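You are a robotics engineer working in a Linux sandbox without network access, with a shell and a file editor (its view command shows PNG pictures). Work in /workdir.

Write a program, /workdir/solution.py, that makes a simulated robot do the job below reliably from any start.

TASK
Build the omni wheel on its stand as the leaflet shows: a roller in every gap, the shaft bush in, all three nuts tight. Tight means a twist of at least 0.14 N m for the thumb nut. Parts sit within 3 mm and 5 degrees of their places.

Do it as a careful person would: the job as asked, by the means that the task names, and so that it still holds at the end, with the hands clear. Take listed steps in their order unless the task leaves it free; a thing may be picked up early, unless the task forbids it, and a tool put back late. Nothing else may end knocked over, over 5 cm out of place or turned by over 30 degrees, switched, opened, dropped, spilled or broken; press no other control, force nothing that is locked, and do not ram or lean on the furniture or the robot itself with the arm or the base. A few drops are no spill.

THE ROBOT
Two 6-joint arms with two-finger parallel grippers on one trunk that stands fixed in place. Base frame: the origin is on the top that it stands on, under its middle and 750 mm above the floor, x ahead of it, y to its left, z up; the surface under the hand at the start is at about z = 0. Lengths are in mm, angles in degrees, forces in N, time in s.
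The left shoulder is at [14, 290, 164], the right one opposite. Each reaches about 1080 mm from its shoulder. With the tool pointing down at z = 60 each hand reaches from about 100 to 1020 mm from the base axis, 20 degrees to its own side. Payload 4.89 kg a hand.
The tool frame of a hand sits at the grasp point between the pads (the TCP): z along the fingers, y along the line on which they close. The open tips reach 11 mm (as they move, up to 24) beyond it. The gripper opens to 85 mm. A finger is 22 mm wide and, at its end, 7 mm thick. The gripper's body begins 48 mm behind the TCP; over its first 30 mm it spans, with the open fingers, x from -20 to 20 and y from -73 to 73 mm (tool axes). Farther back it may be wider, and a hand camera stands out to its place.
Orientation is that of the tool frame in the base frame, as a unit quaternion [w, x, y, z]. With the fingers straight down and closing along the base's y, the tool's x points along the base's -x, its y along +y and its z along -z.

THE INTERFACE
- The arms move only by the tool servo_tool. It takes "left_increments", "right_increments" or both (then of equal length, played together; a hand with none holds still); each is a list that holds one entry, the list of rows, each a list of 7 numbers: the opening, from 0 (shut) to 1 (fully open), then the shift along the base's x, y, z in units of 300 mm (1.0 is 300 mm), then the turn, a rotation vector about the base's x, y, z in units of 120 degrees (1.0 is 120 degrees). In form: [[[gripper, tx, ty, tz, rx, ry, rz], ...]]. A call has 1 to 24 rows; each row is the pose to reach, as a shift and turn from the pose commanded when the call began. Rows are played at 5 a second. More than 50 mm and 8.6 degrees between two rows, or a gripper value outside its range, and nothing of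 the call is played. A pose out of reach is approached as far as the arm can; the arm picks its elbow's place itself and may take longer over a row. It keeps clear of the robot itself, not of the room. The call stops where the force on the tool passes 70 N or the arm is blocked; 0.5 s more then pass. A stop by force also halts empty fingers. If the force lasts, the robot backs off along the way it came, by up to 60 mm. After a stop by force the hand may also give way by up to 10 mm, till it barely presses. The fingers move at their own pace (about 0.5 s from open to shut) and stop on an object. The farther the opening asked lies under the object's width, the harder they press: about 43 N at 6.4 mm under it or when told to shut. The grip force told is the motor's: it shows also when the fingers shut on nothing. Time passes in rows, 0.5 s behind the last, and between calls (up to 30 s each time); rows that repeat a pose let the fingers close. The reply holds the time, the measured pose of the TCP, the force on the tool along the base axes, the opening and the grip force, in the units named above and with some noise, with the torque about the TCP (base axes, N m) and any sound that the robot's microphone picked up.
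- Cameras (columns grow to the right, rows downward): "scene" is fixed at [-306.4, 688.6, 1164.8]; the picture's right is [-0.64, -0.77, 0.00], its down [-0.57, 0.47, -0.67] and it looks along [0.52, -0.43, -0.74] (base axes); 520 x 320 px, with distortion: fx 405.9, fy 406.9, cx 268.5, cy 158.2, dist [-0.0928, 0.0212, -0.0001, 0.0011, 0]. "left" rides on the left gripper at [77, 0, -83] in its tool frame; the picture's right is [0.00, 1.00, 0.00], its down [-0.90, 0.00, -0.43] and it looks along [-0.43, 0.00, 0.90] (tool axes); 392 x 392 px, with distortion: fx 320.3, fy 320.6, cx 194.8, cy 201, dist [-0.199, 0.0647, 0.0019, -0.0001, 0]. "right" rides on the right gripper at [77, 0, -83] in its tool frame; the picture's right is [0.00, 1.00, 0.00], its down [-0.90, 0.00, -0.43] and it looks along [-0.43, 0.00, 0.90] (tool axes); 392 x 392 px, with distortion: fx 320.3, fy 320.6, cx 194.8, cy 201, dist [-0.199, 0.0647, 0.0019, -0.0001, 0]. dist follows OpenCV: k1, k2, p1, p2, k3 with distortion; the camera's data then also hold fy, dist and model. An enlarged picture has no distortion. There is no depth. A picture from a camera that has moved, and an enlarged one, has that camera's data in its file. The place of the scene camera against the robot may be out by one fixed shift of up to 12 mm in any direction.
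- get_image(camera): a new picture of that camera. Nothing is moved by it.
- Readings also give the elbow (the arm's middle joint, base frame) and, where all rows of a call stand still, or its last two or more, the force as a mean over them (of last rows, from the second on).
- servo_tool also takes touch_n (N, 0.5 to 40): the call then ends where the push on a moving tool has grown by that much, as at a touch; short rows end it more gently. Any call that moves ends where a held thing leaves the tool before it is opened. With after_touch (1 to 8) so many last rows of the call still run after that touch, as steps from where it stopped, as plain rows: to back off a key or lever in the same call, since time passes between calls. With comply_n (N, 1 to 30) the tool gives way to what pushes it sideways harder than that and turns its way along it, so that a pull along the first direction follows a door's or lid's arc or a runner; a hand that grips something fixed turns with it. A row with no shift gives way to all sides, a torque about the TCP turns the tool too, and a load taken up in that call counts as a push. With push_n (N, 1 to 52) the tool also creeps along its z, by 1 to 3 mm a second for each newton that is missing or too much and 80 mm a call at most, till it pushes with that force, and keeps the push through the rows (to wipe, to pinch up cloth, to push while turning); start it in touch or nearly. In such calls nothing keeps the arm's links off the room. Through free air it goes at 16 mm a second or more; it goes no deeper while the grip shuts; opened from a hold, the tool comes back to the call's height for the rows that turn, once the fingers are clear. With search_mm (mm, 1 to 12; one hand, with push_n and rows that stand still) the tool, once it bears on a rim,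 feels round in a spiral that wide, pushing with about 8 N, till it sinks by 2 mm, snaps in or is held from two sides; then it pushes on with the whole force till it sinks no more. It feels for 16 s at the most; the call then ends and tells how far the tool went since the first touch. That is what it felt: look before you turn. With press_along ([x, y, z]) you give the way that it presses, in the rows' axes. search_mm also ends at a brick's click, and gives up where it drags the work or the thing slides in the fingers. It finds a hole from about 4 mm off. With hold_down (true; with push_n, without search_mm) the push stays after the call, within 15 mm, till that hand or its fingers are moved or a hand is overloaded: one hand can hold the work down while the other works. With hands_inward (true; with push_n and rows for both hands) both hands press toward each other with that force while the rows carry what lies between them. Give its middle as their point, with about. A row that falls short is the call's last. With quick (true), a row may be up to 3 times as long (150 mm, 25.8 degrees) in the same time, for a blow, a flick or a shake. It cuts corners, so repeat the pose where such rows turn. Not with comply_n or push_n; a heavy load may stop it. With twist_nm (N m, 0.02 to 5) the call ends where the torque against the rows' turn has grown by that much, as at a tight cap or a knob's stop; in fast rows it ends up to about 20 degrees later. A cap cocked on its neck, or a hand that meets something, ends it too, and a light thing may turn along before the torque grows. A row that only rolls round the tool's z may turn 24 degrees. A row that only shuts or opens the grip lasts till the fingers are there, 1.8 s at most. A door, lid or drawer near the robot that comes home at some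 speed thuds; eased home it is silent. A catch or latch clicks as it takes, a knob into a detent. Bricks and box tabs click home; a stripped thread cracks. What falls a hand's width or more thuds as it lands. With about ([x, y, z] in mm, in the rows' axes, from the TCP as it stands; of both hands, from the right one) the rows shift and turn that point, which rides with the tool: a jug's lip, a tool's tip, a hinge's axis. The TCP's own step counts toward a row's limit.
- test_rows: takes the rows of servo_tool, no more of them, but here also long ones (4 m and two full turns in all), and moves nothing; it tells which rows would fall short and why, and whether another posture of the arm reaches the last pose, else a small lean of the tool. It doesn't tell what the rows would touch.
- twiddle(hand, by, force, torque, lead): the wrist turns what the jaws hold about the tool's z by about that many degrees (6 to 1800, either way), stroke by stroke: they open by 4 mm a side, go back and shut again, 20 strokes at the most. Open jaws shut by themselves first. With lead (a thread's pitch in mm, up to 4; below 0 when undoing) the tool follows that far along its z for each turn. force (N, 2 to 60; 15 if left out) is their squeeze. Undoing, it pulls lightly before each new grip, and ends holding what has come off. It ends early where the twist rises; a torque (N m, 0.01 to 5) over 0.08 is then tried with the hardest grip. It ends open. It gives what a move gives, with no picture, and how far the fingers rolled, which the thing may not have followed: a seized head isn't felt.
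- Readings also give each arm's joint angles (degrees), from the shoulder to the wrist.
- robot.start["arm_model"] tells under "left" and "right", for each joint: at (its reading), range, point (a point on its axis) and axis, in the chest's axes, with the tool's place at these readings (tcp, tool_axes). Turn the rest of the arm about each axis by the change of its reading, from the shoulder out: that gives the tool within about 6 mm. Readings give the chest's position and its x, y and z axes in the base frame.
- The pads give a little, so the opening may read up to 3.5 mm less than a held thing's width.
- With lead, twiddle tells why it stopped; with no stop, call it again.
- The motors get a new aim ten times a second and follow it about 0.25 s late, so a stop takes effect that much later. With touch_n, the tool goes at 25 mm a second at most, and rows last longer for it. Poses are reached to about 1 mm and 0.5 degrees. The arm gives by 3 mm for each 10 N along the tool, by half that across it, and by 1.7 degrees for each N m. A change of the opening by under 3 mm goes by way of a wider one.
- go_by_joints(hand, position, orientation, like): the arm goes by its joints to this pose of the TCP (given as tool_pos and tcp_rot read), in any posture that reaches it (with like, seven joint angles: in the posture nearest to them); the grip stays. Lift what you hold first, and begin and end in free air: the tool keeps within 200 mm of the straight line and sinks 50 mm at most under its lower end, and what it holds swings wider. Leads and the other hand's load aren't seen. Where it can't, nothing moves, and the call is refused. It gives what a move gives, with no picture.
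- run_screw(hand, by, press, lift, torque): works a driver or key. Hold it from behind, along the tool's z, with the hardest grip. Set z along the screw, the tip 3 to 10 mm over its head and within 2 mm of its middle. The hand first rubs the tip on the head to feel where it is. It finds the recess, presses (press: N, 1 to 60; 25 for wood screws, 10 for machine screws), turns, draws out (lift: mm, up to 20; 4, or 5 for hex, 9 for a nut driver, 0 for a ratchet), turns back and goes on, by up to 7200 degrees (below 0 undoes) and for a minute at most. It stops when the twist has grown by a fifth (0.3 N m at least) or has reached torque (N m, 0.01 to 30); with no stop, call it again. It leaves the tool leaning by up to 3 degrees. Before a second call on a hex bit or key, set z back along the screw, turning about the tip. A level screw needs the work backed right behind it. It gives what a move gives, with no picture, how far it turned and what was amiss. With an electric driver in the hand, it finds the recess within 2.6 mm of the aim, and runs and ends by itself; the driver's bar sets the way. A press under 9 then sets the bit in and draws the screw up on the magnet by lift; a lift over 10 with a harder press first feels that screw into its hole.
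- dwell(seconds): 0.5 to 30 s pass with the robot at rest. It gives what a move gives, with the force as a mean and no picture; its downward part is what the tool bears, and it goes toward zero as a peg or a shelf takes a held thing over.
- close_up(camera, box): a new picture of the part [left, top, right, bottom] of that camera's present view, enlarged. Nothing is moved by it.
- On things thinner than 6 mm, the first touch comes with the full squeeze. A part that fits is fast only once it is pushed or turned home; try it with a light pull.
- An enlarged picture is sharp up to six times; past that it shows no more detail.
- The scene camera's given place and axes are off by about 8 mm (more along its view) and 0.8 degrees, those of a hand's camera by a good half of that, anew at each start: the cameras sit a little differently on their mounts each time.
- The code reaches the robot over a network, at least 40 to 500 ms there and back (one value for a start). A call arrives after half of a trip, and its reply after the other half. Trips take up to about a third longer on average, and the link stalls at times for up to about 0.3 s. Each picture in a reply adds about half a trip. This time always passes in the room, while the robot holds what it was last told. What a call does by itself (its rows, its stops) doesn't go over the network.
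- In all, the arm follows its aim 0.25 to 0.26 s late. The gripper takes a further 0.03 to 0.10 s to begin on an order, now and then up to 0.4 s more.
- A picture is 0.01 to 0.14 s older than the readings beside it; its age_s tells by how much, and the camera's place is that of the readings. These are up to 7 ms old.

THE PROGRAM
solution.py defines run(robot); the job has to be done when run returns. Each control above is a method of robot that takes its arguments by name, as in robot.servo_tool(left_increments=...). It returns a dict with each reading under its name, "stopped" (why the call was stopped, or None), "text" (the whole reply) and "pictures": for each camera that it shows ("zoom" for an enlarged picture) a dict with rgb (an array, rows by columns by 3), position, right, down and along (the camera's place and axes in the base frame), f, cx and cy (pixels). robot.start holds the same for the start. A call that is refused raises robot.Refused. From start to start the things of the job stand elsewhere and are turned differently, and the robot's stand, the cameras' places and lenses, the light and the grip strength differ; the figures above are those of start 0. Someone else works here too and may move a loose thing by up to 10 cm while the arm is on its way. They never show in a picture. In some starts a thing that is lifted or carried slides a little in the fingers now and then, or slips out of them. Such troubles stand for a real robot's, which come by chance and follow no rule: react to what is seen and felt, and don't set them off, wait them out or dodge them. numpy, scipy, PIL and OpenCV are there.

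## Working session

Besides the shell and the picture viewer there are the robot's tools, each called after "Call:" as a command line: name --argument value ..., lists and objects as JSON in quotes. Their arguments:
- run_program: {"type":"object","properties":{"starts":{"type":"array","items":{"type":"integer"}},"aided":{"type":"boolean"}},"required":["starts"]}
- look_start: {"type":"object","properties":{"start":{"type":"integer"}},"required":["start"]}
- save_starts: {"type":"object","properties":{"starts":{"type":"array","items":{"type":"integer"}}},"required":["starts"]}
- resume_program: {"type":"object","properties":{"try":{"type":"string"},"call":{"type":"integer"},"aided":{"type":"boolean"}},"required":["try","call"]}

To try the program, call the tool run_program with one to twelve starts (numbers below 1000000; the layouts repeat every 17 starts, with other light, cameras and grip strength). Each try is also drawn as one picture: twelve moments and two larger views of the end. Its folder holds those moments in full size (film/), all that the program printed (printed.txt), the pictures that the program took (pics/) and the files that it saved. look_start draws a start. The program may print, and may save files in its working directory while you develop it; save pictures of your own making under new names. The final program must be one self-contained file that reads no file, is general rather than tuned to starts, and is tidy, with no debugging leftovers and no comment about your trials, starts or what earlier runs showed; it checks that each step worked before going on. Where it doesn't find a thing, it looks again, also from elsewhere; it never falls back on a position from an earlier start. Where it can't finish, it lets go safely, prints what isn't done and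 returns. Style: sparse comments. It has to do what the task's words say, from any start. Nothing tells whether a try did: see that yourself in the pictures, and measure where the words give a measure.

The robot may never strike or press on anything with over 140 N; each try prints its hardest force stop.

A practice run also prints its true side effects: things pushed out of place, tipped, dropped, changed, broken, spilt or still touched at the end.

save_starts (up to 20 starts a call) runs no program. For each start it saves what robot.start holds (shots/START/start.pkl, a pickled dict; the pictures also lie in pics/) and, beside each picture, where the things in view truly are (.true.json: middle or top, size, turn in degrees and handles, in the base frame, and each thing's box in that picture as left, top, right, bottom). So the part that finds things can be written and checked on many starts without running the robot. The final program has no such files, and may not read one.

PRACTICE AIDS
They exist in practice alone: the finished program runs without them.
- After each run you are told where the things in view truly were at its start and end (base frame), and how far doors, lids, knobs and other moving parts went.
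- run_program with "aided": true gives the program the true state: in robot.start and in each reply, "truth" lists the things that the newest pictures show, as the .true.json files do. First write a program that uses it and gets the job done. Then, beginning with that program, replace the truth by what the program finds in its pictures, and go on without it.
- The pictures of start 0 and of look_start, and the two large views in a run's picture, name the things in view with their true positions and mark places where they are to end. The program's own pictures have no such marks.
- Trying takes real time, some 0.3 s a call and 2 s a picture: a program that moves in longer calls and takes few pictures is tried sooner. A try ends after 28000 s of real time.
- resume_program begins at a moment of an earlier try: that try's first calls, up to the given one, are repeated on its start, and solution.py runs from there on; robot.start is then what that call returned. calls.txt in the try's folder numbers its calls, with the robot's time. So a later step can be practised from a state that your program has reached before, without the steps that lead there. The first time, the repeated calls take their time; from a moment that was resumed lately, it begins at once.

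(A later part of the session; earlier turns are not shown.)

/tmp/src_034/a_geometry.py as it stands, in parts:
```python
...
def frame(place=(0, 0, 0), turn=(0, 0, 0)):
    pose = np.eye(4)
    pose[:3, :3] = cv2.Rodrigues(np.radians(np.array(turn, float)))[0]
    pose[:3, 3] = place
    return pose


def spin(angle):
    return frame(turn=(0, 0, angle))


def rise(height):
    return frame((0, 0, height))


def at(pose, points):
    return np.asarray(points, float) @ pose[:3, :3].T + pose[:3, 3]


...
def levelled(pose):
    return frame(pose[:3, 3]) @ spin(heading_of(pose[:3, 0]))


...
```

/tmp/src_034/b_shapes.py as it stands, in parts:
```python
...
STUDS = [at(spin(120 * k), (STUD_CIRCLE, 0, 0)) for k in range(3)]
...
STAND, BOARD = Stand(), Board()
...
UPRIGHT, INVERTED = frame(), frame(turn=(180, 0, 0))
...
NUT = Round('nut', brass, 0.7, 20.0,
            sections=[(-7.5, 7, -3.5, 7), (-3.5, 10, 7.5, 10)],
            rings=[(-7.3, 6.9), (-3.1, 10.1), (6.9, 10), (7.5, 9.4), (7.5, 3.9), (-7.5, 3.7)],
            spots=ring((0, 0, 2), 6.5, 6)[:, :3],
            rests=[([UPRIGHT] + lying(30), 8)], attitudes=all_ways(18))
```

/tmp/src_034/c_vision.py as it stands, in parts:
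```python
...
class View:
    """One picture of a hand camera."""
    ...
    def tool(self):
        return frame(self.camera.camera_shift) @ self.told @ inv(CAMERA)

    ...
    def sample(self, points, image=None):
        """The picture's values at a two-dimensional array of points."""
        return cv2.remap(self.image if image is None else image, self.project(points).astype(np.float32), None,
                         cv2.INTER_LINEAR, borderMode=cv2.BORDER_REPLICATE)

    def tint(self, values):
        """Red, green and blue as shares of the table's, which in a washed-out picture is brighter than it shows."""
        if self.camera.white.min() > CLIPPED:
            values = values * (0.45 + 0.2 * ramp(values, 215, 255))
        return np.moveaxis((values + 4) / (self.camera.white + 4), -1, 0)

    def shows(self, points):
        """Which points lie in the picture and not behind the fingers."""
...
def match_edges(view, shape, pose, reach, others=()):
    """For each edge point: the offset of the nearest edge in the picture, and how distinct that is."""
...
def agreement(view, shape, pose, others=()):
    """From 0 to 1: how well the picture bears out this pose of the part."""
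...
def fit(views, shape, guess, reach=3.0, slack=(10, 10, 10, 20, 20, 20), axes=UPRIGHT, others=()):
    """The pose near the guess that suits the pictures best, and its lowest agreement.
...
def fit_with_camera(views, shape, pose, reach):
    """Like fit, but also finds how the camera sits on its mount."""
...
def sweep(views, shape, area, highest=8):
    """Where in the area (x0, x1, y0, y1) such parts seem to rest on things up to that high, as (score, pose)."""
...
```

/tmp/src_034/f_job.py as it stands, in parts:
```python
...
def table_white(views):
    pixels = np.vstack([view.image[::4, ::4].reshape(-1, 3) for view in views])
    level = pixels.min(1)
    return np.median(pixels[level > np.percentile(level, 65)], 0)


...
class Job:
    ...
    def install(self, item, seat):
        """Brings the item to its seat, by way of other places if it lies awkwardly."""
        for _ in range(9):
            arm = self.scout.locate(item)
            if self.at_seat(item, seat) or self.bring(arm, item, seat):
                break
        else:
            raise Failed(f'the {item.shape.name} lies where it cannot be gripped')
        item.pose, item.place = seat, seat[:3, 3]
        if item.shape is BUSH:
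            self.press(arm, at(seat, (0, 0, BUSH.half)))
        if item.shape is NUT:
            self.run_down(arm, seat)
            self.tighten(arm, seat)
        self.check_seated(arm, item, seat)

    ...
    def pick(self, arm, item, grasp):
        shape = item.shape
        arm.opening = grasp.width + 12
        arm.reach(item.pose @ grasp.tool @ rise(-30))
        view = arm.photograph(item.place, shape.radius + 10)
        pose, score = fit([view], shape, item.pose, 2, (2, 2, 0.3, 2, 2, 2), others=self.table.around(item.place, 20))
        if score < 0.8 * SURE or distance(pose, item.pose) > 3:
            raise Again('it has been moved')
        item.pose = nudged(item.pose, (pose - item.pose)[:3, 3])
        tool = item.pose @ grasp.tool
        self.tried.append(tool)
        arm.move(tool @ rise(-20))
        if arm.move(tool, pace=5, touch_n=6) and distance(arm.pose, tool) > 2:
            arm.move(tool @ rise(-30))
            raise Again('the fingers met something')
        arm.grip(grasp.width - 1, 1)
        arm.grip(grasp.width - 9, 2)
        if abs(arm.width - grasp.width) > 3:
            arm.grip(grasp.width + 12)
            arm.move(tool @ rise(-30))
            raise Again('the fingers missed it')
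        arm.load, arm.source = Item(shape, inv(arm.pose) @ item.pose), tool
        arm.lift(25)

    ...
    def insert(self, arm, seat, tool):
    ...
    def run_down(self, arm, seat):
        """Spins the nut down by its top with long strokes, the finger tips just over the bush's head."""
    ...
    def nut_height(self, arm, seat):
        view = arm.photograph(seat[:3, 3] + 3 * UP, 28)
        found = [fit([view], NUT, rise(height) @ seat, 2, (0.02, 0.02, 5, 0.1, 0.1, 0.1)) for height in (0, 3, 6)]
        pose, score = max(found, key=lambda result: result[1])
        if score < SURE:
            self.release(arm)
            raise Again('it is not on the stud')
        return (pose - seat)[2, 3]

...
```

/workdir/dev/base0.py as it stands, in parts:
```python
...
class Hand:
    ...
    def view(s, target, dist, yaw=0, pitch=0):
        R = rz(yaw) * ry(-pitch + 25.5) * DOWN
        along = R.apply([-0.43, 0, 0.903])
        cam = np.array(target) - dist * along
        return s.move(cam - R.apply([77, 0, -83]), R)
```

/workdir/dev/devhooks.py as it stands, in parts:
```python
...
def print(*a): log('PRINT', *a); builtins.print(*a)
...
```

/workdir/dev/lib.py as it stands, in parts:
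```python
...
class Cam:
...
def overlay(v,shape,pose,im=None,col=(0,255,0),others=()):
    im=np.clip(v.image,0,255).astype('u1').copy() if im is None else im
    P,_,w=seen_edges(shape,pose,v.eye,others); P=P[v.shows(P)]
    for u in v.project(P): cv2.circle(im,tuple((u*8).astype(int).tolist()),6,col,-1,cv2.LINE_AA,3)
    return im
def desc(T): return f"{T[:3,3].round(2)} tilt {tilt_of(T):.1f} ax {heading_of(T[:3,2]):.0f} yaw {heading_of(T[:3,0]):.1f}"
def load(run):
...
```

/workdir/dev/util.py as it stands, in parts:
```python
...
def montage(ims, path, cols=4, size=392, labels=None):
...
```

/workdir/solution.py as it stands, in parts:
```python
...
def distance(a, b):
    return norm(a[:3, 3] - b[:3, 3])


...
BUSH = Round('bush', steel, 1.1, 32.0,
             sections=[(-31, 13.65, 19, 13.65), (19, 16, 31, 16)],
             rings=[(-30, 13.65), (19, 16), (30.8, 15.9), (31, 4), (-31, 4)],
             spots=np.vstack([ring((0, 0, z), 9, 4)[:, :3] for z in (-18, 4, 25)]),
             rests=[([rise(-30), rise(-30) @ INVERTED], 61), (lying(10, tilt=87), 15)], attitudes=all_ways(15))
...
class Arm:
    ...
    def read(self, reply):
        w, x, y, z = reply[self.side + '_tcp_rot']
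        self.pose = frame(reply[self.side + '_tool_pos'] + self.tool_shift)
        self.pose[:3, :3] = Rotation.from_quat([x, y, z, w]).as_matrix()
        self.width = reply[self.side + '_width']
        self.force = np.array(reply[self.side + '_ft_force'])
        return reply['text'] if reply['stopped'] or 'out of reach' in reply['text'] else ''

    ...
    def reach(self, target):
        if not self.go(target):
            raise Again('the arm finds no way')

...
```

```bash
cd /workdir/dev; cat src/e_arm.py
```

```text
# ---------------------------------------------------------------- the arms

DOWN = frame(turn=(0, 180, 0))
OPEN = 85.0


def tool_pose(place, yaw):
    """Fingers straight down, the camera looking toward the heading yaw."""
    return frame(place) @ spin(yaw) @ DOWN


def view_pose(target, reach, yaw, pitch):
    """The tool pose at which the camera looks at the target, pitch degrees off straight down."""
    camera = spin(yaw) @ frame(turn=(0, 25.5 - pitch, 0)) @ DOWN @ CAMERA
    camera[:3, 3] = target - reach * camera[:3, 2]
    return camera @ inv(CAMERA)


class Lost(Again):
    """The held part has left the fingers."""

    def __init__(self, place):
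        super().__init__('it slipped out')
        self.place = place


class Arm:
    """One arm with its gripper and its camera.

    pose is the measured pose of the tool and aim the commanded one; load is the held Item, posed in the tool frame.
    """

    def __init__(self, robot, side, table):
        self.robot, self.side, self.table, self.other = robot, side, table, None
        self.sign = 1 if side == 'left' else -1
        self.base = np.array(robot.start['arm_model'][side]['point'][0]) + robot.start['chest position']
        self.first_picture = robot.start['pictures'].get(side)
        self.error, self.white = np.eye(4), np.full(3, 180.0)
        self.camera_shift, self.tool_shift = np.zeros(3), np.zeros(3)
        self.opening, self.load, self.source = OPEN, None, None
        self.read(robot.start)
        self.aim, self.scatter, self.doubt = self.pose, 1.0, 1.0

    def read(self, reply):
        w, x, y, z = reply[self.side + '_tcp_rot']
        self.pose = frame(reply[self.side + '_tool_pos'] + self.tool_shift)
        self.pose[:3, :3] = Rotation.from_quat([x, y, z, w]).as_matrix()
        self.width = reply[self.side + '_width']
        self.force = np.array(reply[self.side + '_ft_force'])
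        return reply['text'] if reply['stopped'] or 'out of reach' in reply['text'] else ''

    def shift(self, tool, camera):
        """Corrects the places that the robot tells for the tool and for the camera."""
        self.tool_shift, self.camera_shift = self.tool_shift + tool, self.camera_shift + camera
        self.pose, self.aim = frame(tool) @ self.pose, frame(tool) @ self.aim

    # reach

    def heading(self, pose):
        """The direction in which the arm points at this tool pose."""
        out = at(pose, (0, 0, -242)) - self.base
        return heading_of(out) + self.sign * np.degrees(np.arcsin(min(1, 134 / norm(out[:2]))))

    def ease(self, pose):
        """Roughly how far this tool pose is from the arm's limits, from its own body and from the parked arm."""
        plane = spin(self.heading(pose))[:3, :3]
        wrist = at(pose, (0, 0, -242)) - self.base
        link = unit(np.cross(pose[:3, 2], plane[:, 1]))
        stretch = norm(((wrist - 100 * link) @ plane)[::2])
        body = norm(((at(pose, (0, 0, -70)) - self.base) @ plane)[::2])
        roll = abs(heading_of(-link @ pose[:3, :3]))
        inward = max(-self.sign * pose[1, 3], -self.sign * (wrist + self.base)[1])
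        return min(stretch - 160, 790 - stretch, body - 174, norm(wrist[:2]) - 165, 10 * (167 - roll), 250 - inward)

    def effort(self, pose):
        """How awkward a tool pose is."""
        x, y, yaw = self.angles(pose)
        return np.hypot(x, y) + 0.15 * abs(yaw - self.heading(pose)) + 2 * max(0, 15 - self.ease(pose))

    def angles(self, pose):
        """The tool's lean, as a turn, and its yaw, counted so that the last joint stays in range."""
        lean = swing(-UP, pose[:3, 2])
        heading = self.heading(pose)
        yaw = heading_of(-(frame(turn=-lean) @ pose)[:3, 0])
        return np.array([lean[0], lean[1], heading + wrapped(yaw - heading)])

    @property
    def yaw(self):
        return self.angles(self.aim)[2]

    def between(self, start, end, shares):
        a, b = self.angles(start), self.angles(end)
        poses = []
        for share in shares:
            x, y, yaw = a + share * (b - a)
            poses.append(frame(start[:3, 3] + share * (end - start)[:3, 3], (x, y, 0)) @ spin(yaw) @ DOWN)
        return poses

    def way(self, start, end, pace):
        """Rows from start to end, at most pace mm apart, that speed up and slow down."""
        turn = np.abs(self.angles(end) - self.angles(start))
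        rows = max(distance(start, end) / pace, (turn[2] + norm(turn[:2])) / 8)
        for count in itertools.count(1):
            speed = np.minimum(1, 0.5 * np.minimum(np.arange(count) + 1, np.arange(count, 0, -1)))
            if speed.sum() >= rows:
                return self.between(start, end, speed.cumsum() / speed.sum())

    def route(self, target, then=()):
        """Waypoints of a low, free way to the target from which the poses then are in reach too; or None."""
        load = at(self.load.pose, self.load.shape.skin[::29]) if self.load else np.empty((0, 3))

        def outward(pose):
            out = (pose[:3, 3] - self.base) * (1, 1, 0)
            return nudged(pose, unit(out) * max(0, 360 - norm(out)))

        def passing(stops):
            return [pose for a, b in zip(stops, stops[1:]) for pose in self.way(a, b, 12)]

        def raised(leg):
            needed = [pose[2, 3] + 12 - room for pose in passing(leg)
                      if (room := self.table.headroom(pose, self.width, load)) < 10]
            return [rise(max(0, max(needed, default=0) - pose[2, 3])) @ pose for pose in leg]

        for stops in ([self.aim, target], [self.aim, outward(self.aim), outward(target), target]):
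            stops = [pose for leg in zip(stops, stops[1:]) for pose in raised(leg)] + [target]
            poses = passing([self.aim] + stops + list(then))
            if min(map(self.ease, poses)) > min(-20, self.ease(self.aim) - 1):
                chosen = [poses[i] for i in np.unique(np.linspace(0, len(poses) - 1, 21).astype(int))]
                if 'short' not in self.robot.test_rows(**self.rows([*chosen, target, *then]))['text']:
                    return stops
        return None

    # motion

    def rows(self, poses):
        rows, last = [], np.zeros(3)
        for pose in poses:
            turn = turn_of(pose @ inv(self.aim))
            last = min(turn, turn - 360 * unit(turn), key=lambda option: norm(option - last))
            rows.append(np.r_[self.opening / OPEN, (pose - self.aim)[:3, 3] / 300, last / 120].tolist())
        return {self.side + '_increments': [rows]}

    def play(self, poses, **options):
        """Goes through the poses; where a touch or the like stops it, returns what the robot told."""
        for first in range(0, len(poses), 24):
            chunk = poses[first:first + 24]
            reply = self.robot.servo_tool(**self.rows(chunk), **options)
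            stopped = self.read(reply)
            self.follow(chunk, stopped)
            if reply['stopped']:  # the resting arm, too, is now commanded to be where it is
                self.other.aim, self.other.doubt = self.other.pose, 0.5
            if self.load and (self.width < self.opening + 1.5 or 'left the tool' in stopped):
                here = np.argmin([distance(self.pose, pose) for pose in poses])
                place, self.load = (poses[max(0, here - 3)] @ self.load.pose)[:3, 3], None
                raise Lost(place)
            if stopped:
                return stopped
        return ''

    def follow(self, poses, stopped):
        """Keeps aim in step with the pose that the robot holds as commanded.

        The arm strays from that pose by chance, the more the faster it went; scatter and doubt are the relative
        variances of this straying and of the aim.
        """
        for step in map(distance, [self.aim, *poses], poses):
            self.scatter += 0.4 * (step > 0.5) * (1 + (step / 13) ** 2 - self.scatter)
        end = poses[-1]
        travel, miss, twist = (end - self.aim)[:3, 3], (self.pose - end)[:3, 3], turn_of(self.pose @ inv(end))
        if "row's line" in stopped:
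            end = nudged(end, unit(travel) * (unit(travel) @ miss))
        elif stopped or norm(miss) > 3.5 * self.scatter ** 0.5 + 0.4 * norm(self.force) or norm(twist) > 2.5:
            end, self.doubt = self.pose, self.scatter
        elif norm(travel) > 5 and norm(self.force) < 3:
            gain = self.doubt / (self.doubt + self.scatter)
            end, self.doubt = nudged(end, gain * miss, gain * twist), (1 - gain) * self.doubt + 0.005
        self.aim = end

    def move(self, *targets, pace=44, **options):
        legs = [(a, b) for a, b in zip((self.aim,) + targets, targets) if not np.allclose(a, b, atol=1e-3)]
        return self.play([pose for a, b in legs for pose in self.way(a, b, pace)] + [targets[-1]], **options)

    def lift(self, height):
        self.move(rise(height) @ self.aim, pace=14)

    def go(self, target, then=()):
        """Travels to the target if there is a way; tells whether there was one."""
        stops = self.route(target, then)
        if stops is None:
            return False
        if self.move(*stops, pace=26 if self.load else 44) or distance(self.aim, target) > 8:
            self.lift(20)
            raise Again('the arm was held up')
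        return True

    def reach(self, target):
        if not self.go(target):
            raise Again('the arm finds no way')

    def park(self):
        home = tool_pose((360, self.sign * 470, 320), 0)
        if distance(self.aim, home) > 40 and not self.go(home):
            self.move(rise(max(0, 320 - self.aim[2, 3])) @ self.aim, home)

    def grip(self, opening, rows=3):
        self.opening, self.load = float(np.clip(opening, 0, OPEN)), None
        self.play([self.aim] * rows)

    # pictures

    def photograph(self, target=None, radius=None):
        """The whole picture, or an enlarged one of a ball round the target."""
        if target is None:
            return View(self.robot.get_image(camera=self.side)['pictures'][self.side], self, self.width)
        lens = View(self.first_picture, self, self.width)
        local = at(inv(self.pose @ CAMERA @ self.error), target)
        size = np.array(lens.image.shape[1::-1])
        half = np.clip(lens.focal[0] * radius / local[2], size.min() / 12, size.min() / 2)
        middle = np.clip(lens.pixels(local), half, size - half)
        box = np.rint(np.r_[middle - half, middle + half]).astype(int).tolist()
        return View(self.robot.close_up(camera=self.side, box=box)['pictures']['zoom'], self, self.width)

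    def look(self, target, radius, pitch=25, unlike=()):
        """A picture of the target from a place in reach, and from another side than the views unlike."""
        options, self.opening = [], OPEN
        for back, turn, slant in itertools.product((0, 60, 130, 220), range(-140, 141, 35), (0, 12, 25, 38)):
            pose = view_pose(target, 175 + radius + back, self.yaw + turn, slant)
            eye = at(pose, CAMERA[:3, 3])
            if all(angle_between(eye - target, view.eye - target) > 23 for view in unlike):
                cost = back + 0.6 * abs(turn) + 2 * abs(slant - pitch) + 300 * self.table.hides(target, eye)
                options.append((cost, pose))
        for _, pose in sorted(options, key=lambda option: option[0]):
            if self.ease(pose) > 0 and self.table.headroom(pose, self.opening) > 15 and self.go(pose):
                return self.photograph(target, radius)
        raise Again('no view of it')
```

```bash
cd /workdir/dev; sed -n 1,16p src/f_job.py; cat > /tmp/g.py <<'E'
import sys,json; sys.path.insert(0,'/workdir/dev')
from lib import *
def pics(run):
    fs=sorted(glob.glob(f'/workdir/runs/{run}/pics/*.png'),key=lambda f:int(os.path.basename(f).split('_')[0]))
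    out=[]
    for f in fs:
        d=json.load(open(f[:-3]+'json')); d['file']=f; d['n']=int(os.path.basename(f).split('_')[0]); d['kind']=os.path.basename(f)[:-4].split('_')[1]
        out.append(d)
    return out
def mk(d,c,w=85):
    d=dict(d); d['rgb']=cv2.imread(d['file'])[:,:,::-1]; return View(d,c,w)
def parts(view, shape, pose):
    _, _, weight, offset, distinct = match_edges(view, shape, pose, 0.8)
    slack = max(0.45, 0.8 * norm(pose[:3, 3] - view.eye) / view.focal[0])
    edges = (weight * distinct * np.exp(-0.5 * (offset / slack) ** 2)).sum() / weight.sum()
    spots = at(pose, shape.spots); spots = spots[view.shows(spots)]
    t=view.tint(view.sample(spots[None]))
    return edges, shape.colour(*t).mean(), (t[1]/t[2]).mean(), (t[0]/t[1]).mean()
def calib(P):
    c=Cam()
    R=[mk(d,c) for d in P if d['kind']=='right' and d['n']>0][:6]
    c.white=table_white(R)
    Z=[d for d in P if d['kind']=='zoom']
    g=sweep(R, STAND, (150, 550, -200, 200))[0][1]
    views=[mk(d,c) for d in Z[6:12]]
    stand,_=fit_with_camera(views,STAND,g,20)
    stand = max((stand @ spin(yaw) for yaw in (0, 90, 180, 270)), key=lambda pose: sum(agreement(view, STAND, pose) for view in views))
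    stand,score=fit_with_camera(views,STAND,stand,2)
    return c,stand,score
if __name__=='__main__':
    P=pics('035_start119'); print([(d['n'],d['kind']) for d in P[:30]])
    c,stand,score=calib(P); print(desc(stand),score,c.white)
    for d in P:
        if d['n'] in (798,837,875,913,986) or d['n']>986:
            v=mk(d,c,20)
            res=[]
            for k in range(3):
                seat=levelled(stand)@rise(93-34)@frame(STUDS[k])
                if not v.shows(seat[:3,3][None]).all(): continue
                for sl in ((0.02,0.02,5,.1,.1,.1),(2,2,5,.1,.1,.1)):
                    f=[fit([v],NUT,rise(h)@seat,2,sl) for h in (0,3,6)]
                    pose,s=max(f,key=lambda r:r[1])
                    res.append(f'k{k} off {(pose-seat)[:3,3]} s {s:.2f} parts {np.array(parts(v,NUT,pose))}')
            print(d['n'],*res,sep='\n   ')
E
python3 /tmp/g.py
```

```text
# ---------------------------------------------------------------- finding the parts

ORDER = [BLUE] + 6 * [ROLLER] + [GREY, ORANGE] + 6 * [ROLLER] + [WHITE, BUSH] + 3 * [NUT]
AREA = (90, 660, -660, 660)
SURE = 0.45
NEAR = 10
TIGHT = 0.14


def table_white(views):
    pixels = np.vstack([view.image[::4, ::4].reshape(-1, 3) for view in views])
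    level = pixels.min(1)
    return np.median(pixels[level > np.percentile(level, 65)], 0)


class Scout:
[(0, 'scene'), (0, 'left'), (0, 'right'), (4, 'left'), (7, 'left'), (9, 'left'), (11, 'left'), (14, 'left'), (16, 'left'), (21, 'right'), (23, 'right'), (25, 'right'), (28, 'right'), (30, 'right'), (32, 'right'), (38, 'zoom'), (43, 'zoom'), (47, 'zoom'), (52, 'zoom'), (57, 'zoom'), (62, 'zoom'), (69, 'zoom'), (74, 'zoom'), (79, 'zoom'), (84, 'zoom'), (88, 'zoom'), (93, 'zoom'), (101, 'zoom'), (104, 'zoom'), (109, 'zoom')]
[279.71   0.36  34.51] tilt 0.3 ax -38 yaw -0.5 0.7821232063858696 [165.49 170.62 165.26]
798
   k0 off [ 0.   -0.    3.77] s 0.44 parts [0.44 1.   2.76 1.22]
   k0 off [ 1.34 -1.68  1.82] s 0.88 parts [0.88 1.   2.68 1.22]
837
   k0 off [ 0.   -0.    1.47] s 0.45 parts [0.45 1.   2.76 1.21]
   k0 off [ 1.52 -1.27 -0.09] s 0.89 parts [0.89 1.   2.72 1.21]
875
   k0 off [ 0.   -0.    1.14] s 0.44 parts [0.44 1.   2.7  1.22]
   k0 off [ 1.63 -1.41 -0.12] s 0.89 parts [0.89 1.   2.75 1.21]
913
   k0 off [-0.   -0.    0.39] s 0.67 parts [0.67 1.   3.12 1.22]
   k0 off [-0.44 -0.53  0.16] s 0.87 parts [0.87 1.   3.02 1.23]
986
   k1 off [ 0.   -0.    2.81] s 0.50 parts [0.5  1.   2.71 1.21]
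   k1 off [ 1.44 -1.53  0.83] s 0.88 parts [0.88 1.   2.67 1.21]
1028
   k1 off [-0.  -0.   0.4] s 0.59 parts [0.59 1.   2.91 1.22]
   k1 off [ 0.04 -1.11  1.74] s 0.87 parts [0.87 1.   2.89 1.22]
1031
   k1 off [-0.   -0.    4.43] s 0.67 parts [0.67 1.   3.05 1.23]
   k1 off [-0.35 -0.64  2.22] s 0.82 parts [0.82 1.   3.08 1.23]
1034
1037
1041
1050
1057
1060
1064
1072
1075
1078
1081
1085
1093
   k0 off [ 0.   -0.    1.38] s 0.44 parts [0.54 0.5  2.27 1.14]
   k0 off [ 0.28 -0.58  1.39] s 0.45 parts [0.56 0.5  2.32 1.16]
   k2 off [-0.    0.    0.37] s 0.15 parts [0.25 0.33 1.43 1.06]
   k2 off [-0.38  0.06  0.75] s 0.16 parts [0.26 0.33 1.48 1.06]
1124
   k2 off [ 0.   -0.    4.06] s 0.52 parts [0.52 1.   2.81 1.2 ]
   k2 off [ 1.69 -1.39  1.38] s 0.87 parts [0.87 1.   2.67 1.2 ]
1129
   k2 off [-0.   -0.    1.52] s 0.76 parts [0.76 1.   2.56 1.22]
   k2 off [-0.71  0.37  0.56] s 0.86 parts [0.86 1.   2.35 1.2 ]
1162
   k2 off [-0.    0.    1.09] s 0.75 parts [0.75 1.   2.7  1.23]
   k2 off [-0.6   0.19  0.84] s 0.88 parts [0.88 1.   2.78 1.22]
1165
   k2 off [-0.    0.    3.98] s 0.61 parts [0.61 1.   3.02 1.23]
   k2 off [-0.69  0.2   3.03] s 0.83 parts [0.83 1.   3.   1.23]
```

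```bash
cd /workdir/dev; nproc; cat > /tmp/g2.py <<'E'
import sys; sys.path.insert(0,'/tmp')
from g import *
def one(run):
    P=pics(run); c,stand,score=calib(P); out=[f'{run} cal {score:.2f}']
    if score<0.55: return out
    st=levelled(stand)
    for d in P:
        if d['kind']!='zoom' or abs(d['position'][2]-206)>4: continue
        v=mk(d,c,20)
        for k in range(3):
            seat=st@rise(93.5-34)@frame(STUDS[k])
            if norm((v.tool-seat)[:2,3])>6: continue
            r=[]
            for sl,ax in (((0.02,0.02,5,.1,.1,.1),UPRIGHT),((0.02,2,5,.1,.1,.1),v.tool)):
                pose,s=max([fit([v],NUT,rise(h)@seat,2,sl,ax) for h in (0,3,6)],key=lambda r:r[1])
                r.append(f'h {(pose-seat)[2,3]:5.2f} lat {norm((pose-seat)[:2,3]):.1f} s {s:.2f}')
            out.append(f"  {d['n']} k{k} "+' | '.join(r))
    return out
from multiprocessing import Pool
if __name__=='__main__':
    for o in Pool(4).map(one,[os.path.basename(p) for p in sorted(glob.glob('/workdir/runs/035_*'))]): print('\n'.join(o))
E
OMP_NUM_THREADS=1 python3 /tmp/g2.py
```

```text
2
035_start104 cal 0.83
  670 k0 h  1.63 lat 0.0 s 0.79 | h  1.59 lat 0.0 s 0.78
  779 k1 h  1.63 lat 0.0 s 0.89 | h  1.62 lat 0.1 s 0.89
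  869 k2 h  1.59 lat 0.0 s 0.86 | h  1.54 lat 0.2 s 0.85
035_start105 cal 0.81
  659 k0 h  2.51 lat 0.0 s 0.74 | h  2.57 lat 0.8 s 0.86
  754 k1 h  1.78 lat 0.0 s 0.80 | h  1.85 lat 0.6 s 0.87
  841 k2 h  1.95 lat 0.0 s 0.80 | h  1.93 lat 0.3 s 0.82
035_start106 cal 0.78
  704 k0 h  2.47 lat 0.0 s 0.82 | h  2.49 lat 0.3 s 0.84
  798 k1 h  1.06 lat 0.0 s 0.80 | h  1.01 lat 0.4 s 0.86
  885 k2 h  3.10 lat 0.0 s 0.78 | h  3.08 lat 0.3 s 0.78
  890 k2 h  1.63 lat 0.0 s 0.74 | h  1.69 lat 0.6 s 0.84
035_start107 cal 0.85
  754 k0 h  1.49 lat 0.0 s 0.64 | h  1.57 lat 1.1 s 0.89
  869 k1 h  1.79 lat 0.0 s 0.63 | h  1.90 lat 1.3 s 0.89
  1051 k2 h  4.07 lat 0.0 s 0.59 | h  2.70 lat 1.1 s 0.82
  1056 k2 h  1.90 lat 0.0 s 0.71 | h  1.77 lat 0.9 s 0.83
035_start108 cal 0.77
  705 k0 h -2.23 lat 0.0 s 0.33 | h -1.77 lat 0.7 s 0.37
  822 k1 h  0.62 lat 0.0 s 0.76 | h  0.72 lat 0.6 s 0.89
  937 k2 h  1.14 lat 0.0 s 0.71 | h  1.22 lat 0.6 s 0.81
035_start109 cal 0.81
  729 k0 h  1.16 lat 0.0 s 0.70 | h  1.08 lat 0.9 s 0.88
  815 k1 h  1.51 lat 0.0 s 0.75 | h  1.39 lat 0.8 s 0.88
  992 k2 h  1.41 lat 0.0 s 0.69 | h  1.39 lat 0.6 s 0.81
035_start110 cal 0.85
  723 k0 h  2.29 lat 0.0 s 0.81 | h  2.34 lat 0.6 s 0.86
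  809 k1 h  1.97 lat 0.0 s 0.83 | h  1.96 lat 0.6 s 0.85
  918 k2 h  1.92 lat 0.0 s 0.74 | h  1.93 lat 0.5 s 0.77
035_start111 cal 0.85
  691 k0 h  1.54 lat 0.0 s 0.85 | h  1.51 lat 0.2 s 0.85
  781 k1 h  1.54 lat 0.0 s 0.91 | h  1.48 lat 0.0 s 0.90
  892 k2 h  1.79 lat 0.0 s 0.76 | h  1.81 lat 0.2 s 0.78
035_start112 cal 0.82
  716 k0 h  2.41 lat 0.0 s 0.70 | h  2.55 lat 1.1 s 0.88
  806 k1 h  2.43 lat 0.0 s 0.76 | h  2.50 lat 0.9 s 0.87
  921 k2 h  2.81 lat 0.0 s 0.74 | h  2.86 lat 0.4 s 0.77
  926 k2 h  1.85 lat 0.0 s 0.73 | h  1.89 lat 0.5 s 0.79
035_start113 cal 0.82
  691 k0 h  1.34 lat 0.0 s 0.87 | h  1.33 lat 0.2 s 0.87
  785 k1 h  1.20 lat 0.0 s 0.85 | h  1.22 lat 0.4 s 0.89
  892 k2 h  1.31 lat 0.0 s 0.79 | h  1.31 lat 0.2 s 0.80
035_start117 cal 0.82
  716 k0 h  0.74 lat 0.0 s 0.85 | h  0.72 lat 0.3 s 0.88
  807 k1 h  0.80 lat 0.0 s 0.72 | h  0.89 lat 0.5 s 0.82
  914 k2 h  1.62 lat 0.0 s 0.83 | h  1.61 lat 0.2 s 0.86
035_start119 cal 0.78
  798 k0 h  3.33 lat 0.0 s 0.44 | h  2.82 lat 2.0 s 0.87
  837 k0 h  1.07 lat 0.0 s 0.45 | h  0.32 lat 1.9 s 0.89
  875 k0 h  0.75 lat 0.0 s 0.43 | h  0.43 lat 2.1 s 0.87
  913 k0 h -0.13 lat 0.0 s 0.67 | h -0.19 lat 0.7 s 0.87
  986 k1 h  2.37 lat 0.0 s 0.50 | h  1.92 lat 1.8 s 0.84
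  1124 k2 h  3.65 lat 0.0 s 0.52 | h  1.93 lat 2.1 s 0.86
  1129 k2 h  0.99 lat 0.0 s 0.76 | h  0.88 lat 0.6 s 0.86
```

```bash
cd /workdir/dev; cat ../runs/035_start108/printed.txt; cat > /tmp/m.py <<'E'
import sys; sys.path.insert(0,'/tmp')
from g import *
P=[d for d in pics('035_start108') if d['n']>=660][:24]
montage([cv2.imread(d['file'])[:,:,::-1] for d in P],'/tmp/m108.png',6,250,[d['n'] for d in P])
print([(d['n'],d['position'][2]) for d in P])
E
python3 /tmp/m.py
```

```text
nut: it has been moved; trying again
nut: it has been moved; trying again
The wheel is built.
[(661, 189.7), (665, 141.5), (673, 221.8), (705, 205.3), (747, 234.4), (750, 290.6), (755, 202.0), (758, 188.5), (763, 144.3), (766, 210.4), (769, 245.4), (773, 143.2), (776, 208.0), (779, 245.5), (783, 145.1), (791, 224.2), (822, 206.5), (860, 236.4), (863, 290.8), (866, 217.1), (871, 173.9), (876, 166.5), (884, 152.1), (891, 212.1)]
```

View /tmp/m108.png

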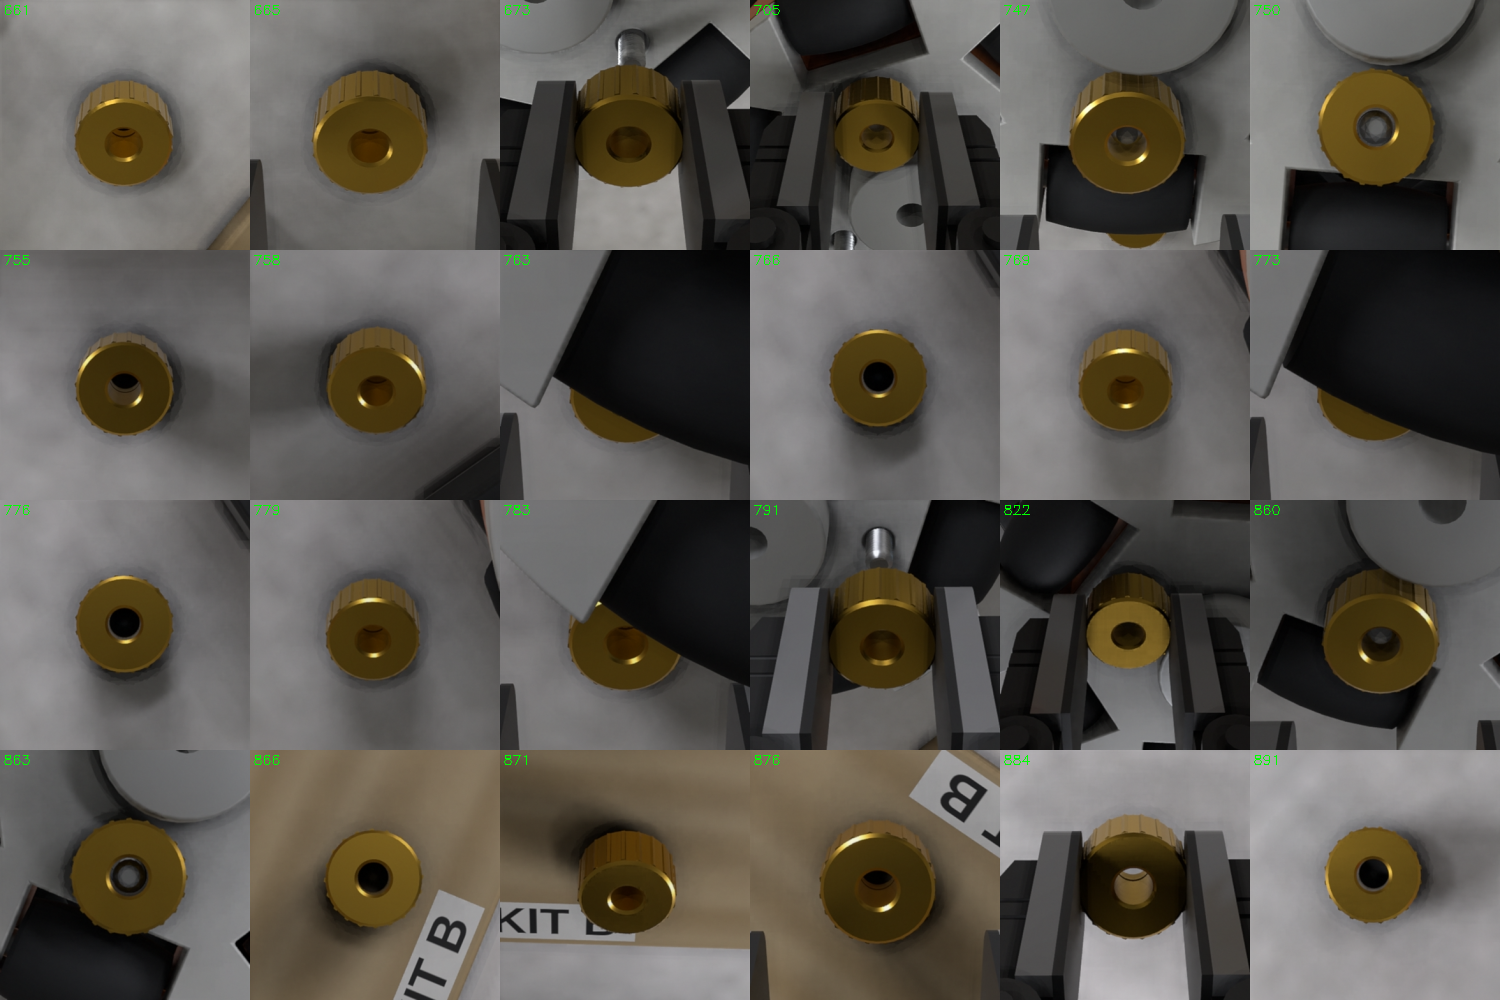

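```bash
cd /workdir/dev; cp ../solution.py /tmp/solution_035.py; diff -rq src /tmp/src_034; python3 - <<'E'
p='src/f_job.py'; s=open(p).read()
def sub(a,b):
    global s
    assert s.count(a)==1,(a,s.count(a)); s=s.replace(a,b)
sub("""        arm.reach(item.pose @ grasp.tool @ rise(-30))
""","""        self.tried.append(item.pose @ grasp.tool)
        arm.reach(item.pose @ grasp.tool @ rise(-30))
""")
sub("""        self.tried.append(tool)
""","")
sub("it has been moved","it does not show where it was")
sub("""        found = [fit([view], NUT, rise(height) @ seat, 2, (0.02, 0.02, 5, 0.1, 0.1, 0.1)) for height in (0, 3, 6)]
""","""        found = [fit([view], NUT, rise(height) @ seat, 2, (0.02, 2, 5, 0.1, 0.1, 0.1), view.tool)
                 for height in (-3, 0, 3, 6)]
""")
sub("""        item.pose, item.place = seat, seat[:3, 3]
        if item.shape is BUSH:
""","""        home = distance(item.pose, seat) < 2.2
        item.pose, item.place = seat, seat[:3, 3]
        if item.shape is BUSH:
""")
sub("""            self.run_down(arm, seat)
""","""            if not home:
                self.run_down(arm, seat)
""")
open(p,'w').write(s)
E
grep -n "def same_hold" -A5 src/*.py; grep -n "tried" src/*.py devhooks.py; python3 build.py final; diff /tmp/solution_035.py ../solution.py
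sed -i 's/for h in (0,3,6)\],key=lambda r:r\[1\])$/for h in ((0,3,6) if ax is UPRIGHT else (-3,0,3,6))],key=lambda r:r[1])/' /tmp/g2.py; OMP_NUM_THREADS=1 python3 /tmp/g2.py | awk '/\|/{print $NF}' | sort | tr '\n' ' '
```

```text
src/e_grasps.py:25:def same_hold(tool, other):
src/e_grasps.py-26-    return distance(tool, other) < 10 and np.abs(tool[:3, 1:3].T @ other[:3, 1:3]).trace() > 1.98
src/e_grasps.py-27-
src/e_grasps.py-28-
src/e_grasps.py-29-def plate_grasps(plate):
src/e_grasps.py-30-    """On the floors of two opposite gaps, the leaning finger in the middle of the gap."""
src/f_job.py:175:        self.tried = []
src/f_job.py:189:        self.tried = []
src/f_job.py:290:                tries = sum(same_hold(tool, other) for other in self.tried)
src/f_job.py:344:        self.tried.append(item.pose @ grasp.tool)
1699 lines
1369a1370
>         home = distance(item.pose, seat) < 2.2
1374c1375,1376
<             self.run_down(arm, seat)
---
>             if not home:
>                 self.run_down(arm, seat)
1479a1482
>         self.tried.append(item.pose @ grasp.tool)
1484c1487
<             raise Again('it has been moved')
---
>             raise Again('it does not show where it was')
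1487d1489
<         self.tried.append(tool)
1658c1660,1661
<         found = [fit([view], NUT, rise(height) @ seat, 2, (0.02, 0.02, 5, 0.1, 0.1, 0.1)) for height in (0, 3, 6)]
---
>         found = [fit([view], NUT, rise(height) @ seat, 2, (0.02, 2, 5, 0.1, 0.1, 0.1), view.tool)
>                  for height in (-3, 0, 3, 6)]
0.37 0.77 0.77 0.78 0.78 0.78 0.79 0.80 0.81 0.81 0.82 0.82 0.82 0.83 0.84 0.84 0.84 0.85 0.85 0.85 0.86 0.86 0.86 0.86 0.86 0.86 0.87 0.87 0.87 0.87 0.87 0.87 0.88 0.88 0.88 0.88 0.89 0.89 0.89 0.89 0.89 0.89 0.90 
```

```bash
cd /workdir/dev; cat > /tmp/m.py <<'E'
import sys; sys.path.insert(0,'/tmp')
from g import *
P=pics('035_start108'); c,stand,score=calib(P); st=levelled(stand); print(desc(stand),c.white)
ims=[]
for n in (705,822):
  d=[d for d in P if d['n']==n][0]; v=mk(d,c,20)
  seat=st@rise(93.5-34)@frame(STUDS[0 if n==705 else 1])
  print('tool off',(inv(v.tool)@seat)[:3,3])
  for sl in ((0.02,2,5,.1,.1,.1),(2,2,5,.1,.1,.1)):
    for h in (-3,0,3):
        pose,s=fit([v],NUT,rise(h)@seat,2,sl,v.tool); print(n,sl[0],h,(pose-seat)[:3,3]@v.tool[:3,:3],round(s,2),np.array(parts(v,NUT,pose)))
    ims.append(overlay(v,NUT,pose))
montage(ims,'/tmp/o.png',4,392)
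E
python3 /tmp/m.py
```

```text
[329.65 -49.84  34.4 ] tilt 0.2 ax -135 yaw -0.2 [142.79 140.65 141.3 ]
tool off [-2.35 -0.41 28.35]
705 0.02 -3 [-0.   -0.31  3.18] 0.32 [0.32 1.   3.08 1.27]
705 0.02 0 [0.   0.68 1.76] 0.37 [0.37 0.9  2.8  1.27]
705 0.02 3 [ 0.    0.5  -1.65] 0.24 [0.24 0.67 2.65 1.2 ]
705 2 -3 [-0.15 -0.17  3.27] 0.31 [0.31 1.   3.03 1.27]
705 2 0 [0.63 0.72 0.85] 0.37 [0.37 0.89 2.78 1.27]
705 2 3 [-0.37  0.44 -1.09] 0.24 [0.24 0.67 2.8  1.21]
tool off [-0.5   0.08 29.43]
822 0.02 -3 [-0.01  0.63 -0.7 ] 0.89 [0.89 0.93 3.23 1.32]
822 0.02 0 [-0.    0.63 -0.71] 0.88 [0.88 0.93 3.23 1.32]
822 0.02 3 [ 0.01  0.63 -0.72] 0.89 [0.89 0.93 3.23 1.32]
822 2 -3 [-0.86  0.59  0.36] 0.89 [0.89 0.93 3.25 1.32]
822 2 0 [-0.81  0.6   0.29] 0.89 [0.89 0.93 3.25 1.32]
822 2 3 [-0.73  0.6   0.19] 0.89 [0.89 0.93 3.25 1.32]
```

View /tmp/o.png

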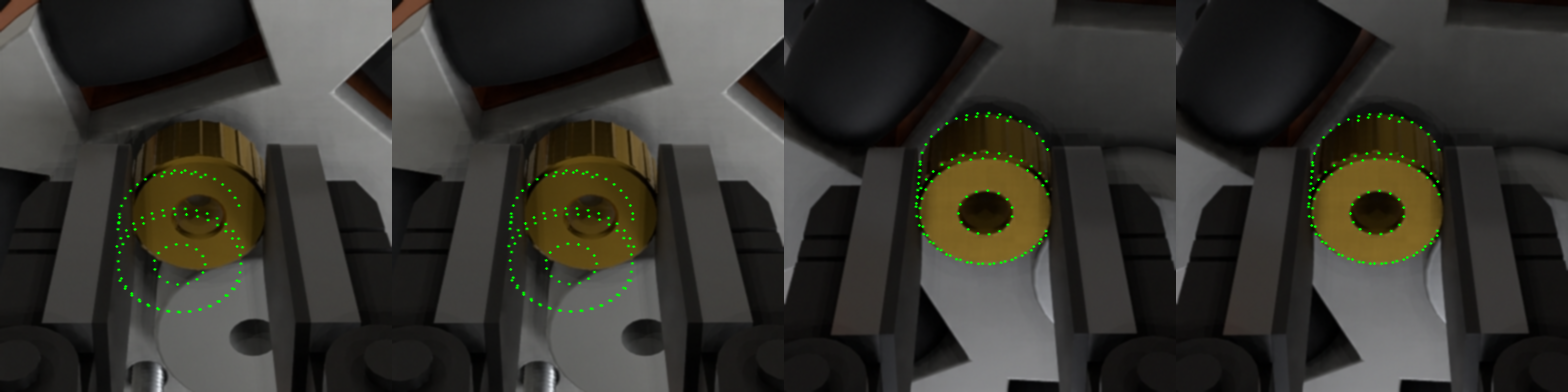

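```bash
cd /workdir/runs/035_start108; for n in 673 705 822 937; do cat pics/${n}_zoom.json; echo; done; ls pics | grep -E "^(69|70|71|72|73)"; awk '$1>=640 && $1<=720 {printf "%s:%s:%s ", $1,$2,substr($4,1,5)}' calls.txt
```

```text
{"position": [302.5, 3.1, 221.8], "right": [0.7043, 0.7099, 0.0015], "down": [0.6392, -0.635, 0.4339], "along": [0.3089, -0.3047, -0.901], "f": 1051.3, "cx": 190.0, "cy": 10.0, "age_s": 0.019}
{"position": [432.3, -76.6, 205.3], "right": [-0.3258, -0.9454, -0.0044], "down": [-0.8542, 0.2923, 0.4299], "along": [-0.4051, 0.1438, -0.9029], "f": 863.4, "cx": 189.6, "cy": 48.6, "age_s": 0.034}
{"position": [348.1, 44.6, 206.5], "right": [0.9043, -0.4268, 0.0052], "down": [-0.3876, -0.8162, 0.4285], "along": [-0.1787, -0.3895, -0.9035], "f": 927.9, "cx": 207.6, "cy": 0.1, "age_s": 0.025}
{"position": [353.6, -7.5, 206.9], "right": [0.8661, -0.4998, 0.0022], "down": [-0.4521, -0.7817, 0.4296], "along": [-0.213, -0.3731, -0.903], "f": 928.6, "cx": 207.5, "cy": 6.0, "age_s": 0.036}
705_zoom.json
705_zoom.png
640:798.7:servo 641:799.7:servo 642:803.3:servo 643:804.2:servo 644:807.8:servo 645:808.8:servo 646:812.4:servo 647:813.4:servo 648:816.9:servo 649:817.9:servo 650:822.3:servo 651:824.0:servo 652:827.6:servo 653:828.6:servo 654:832.2:servo 655:832.2:close 656:833.3:servo 657:834.5:servo 658:834.6:test_ 659:840.0:servo 660:841.1:servo 661:843.1:servo 662:843.9:servo 663:845.4:servo 664:846.4:servo 665:848.8:servo 666:849.8:servo 667:852.1:servo 668:853.1:servo 669:855.5:servo 670:856.4:servo 671:858.8:servo 672:859.8:servo 673:862.1:servo 674:863.3:servo 675:865.7:servo 676:866.7:servo 677:869.0:servo 678:870.0:servo 679:872.4:servo 680:873.3:servo 681:876.0:servo 682:877.0:servo 683:879.0:servo 684:879.9:servo 685:882.7:servo 686:883.7:servo 687:886.0:servo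 688:887.0:servo 689:889.2:servo 690:890.3:servo 691:891.9:servo 692:892.9:servo 693:895.0:servo 694:896.4:servo 695:898.1:servo 696:898.2:close 697:898.3:test_ 698:900.1:servo 699:900.2:close 700:900.5:test_ 701:904.0:servo 702:904.2:test_ 703:907.5:servo 704:907.6:close 705:907.8:test_ 706:912.8:servo 707:912.9:close 708:914.3:test_ 709:914.4:test_ 710:919.1:servo 711:919.2:close 712:919.4:test_ 713:922.0:servo 714:922.0:close 715:922.2:test_ 716:923.9:servo 717:924.0:close 718:925.3:test_ 719:925.4:test_ 720:927.9:servo 
```

```bash
cd /workdir/dev; cat > /tmp/m.py <<'E'
import sys; sys.path.insert(0,'/tmp')
from g import *
P=pics('035_start108'); c,stand,score=calib(P)
print([d['position'] for d in P if d['n']==665])
c=Cam(); c.white=table_white([mk(d,c) for d in P if d['kind']=='left' and d['n']>0][:6])
views=[mk(d,c) for d in P if d['kind']=='zoom'][:6]
s,_=fit_with_camera(views,STAND,stand,20); s,sc=fit_with_camera(views,STAND,s,2); print(sc)
v=mk([d for d in P if d['n']==705][0],c,20); seat=levelled(s)@rise(93.5-34)@frame(STUDS[0])
for h in (-3,0,3,6):
    pose,s=fit([v],NUT,rise(h)@seat,2,(0.02,2,5,.1,.1,.1),v.tool); print(h,(pose-seat)[:3,3],round(s,2))
E
python3 /tmp/m.py; cd ..; python3 -m pyflakes solution.py 2>&1 | head; awk 'length>120' solution.py | wc -l; md5sum solution.py; rm -rf /tmp/src_036; cp -r dev/src /tmp/src_036; df -h /workdir | tail -1
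```

```text
[[214.3, 104.8, 141.5]]
0.7858876051595963
-3 [-0.24 -0.69 -1.05] 0.44
0 [-0.07 -0.2   1.45] 0.85
3 [-0.07 -0.2   1.46] 0.85
6 [0.01 0.01 2.74] 0.61
python3.13: No module named pyflakes
0
fbb5d095df61da62dfda494fccb67727  solution.py
/dev/vda        252G  7.7G   74G  10% /
```

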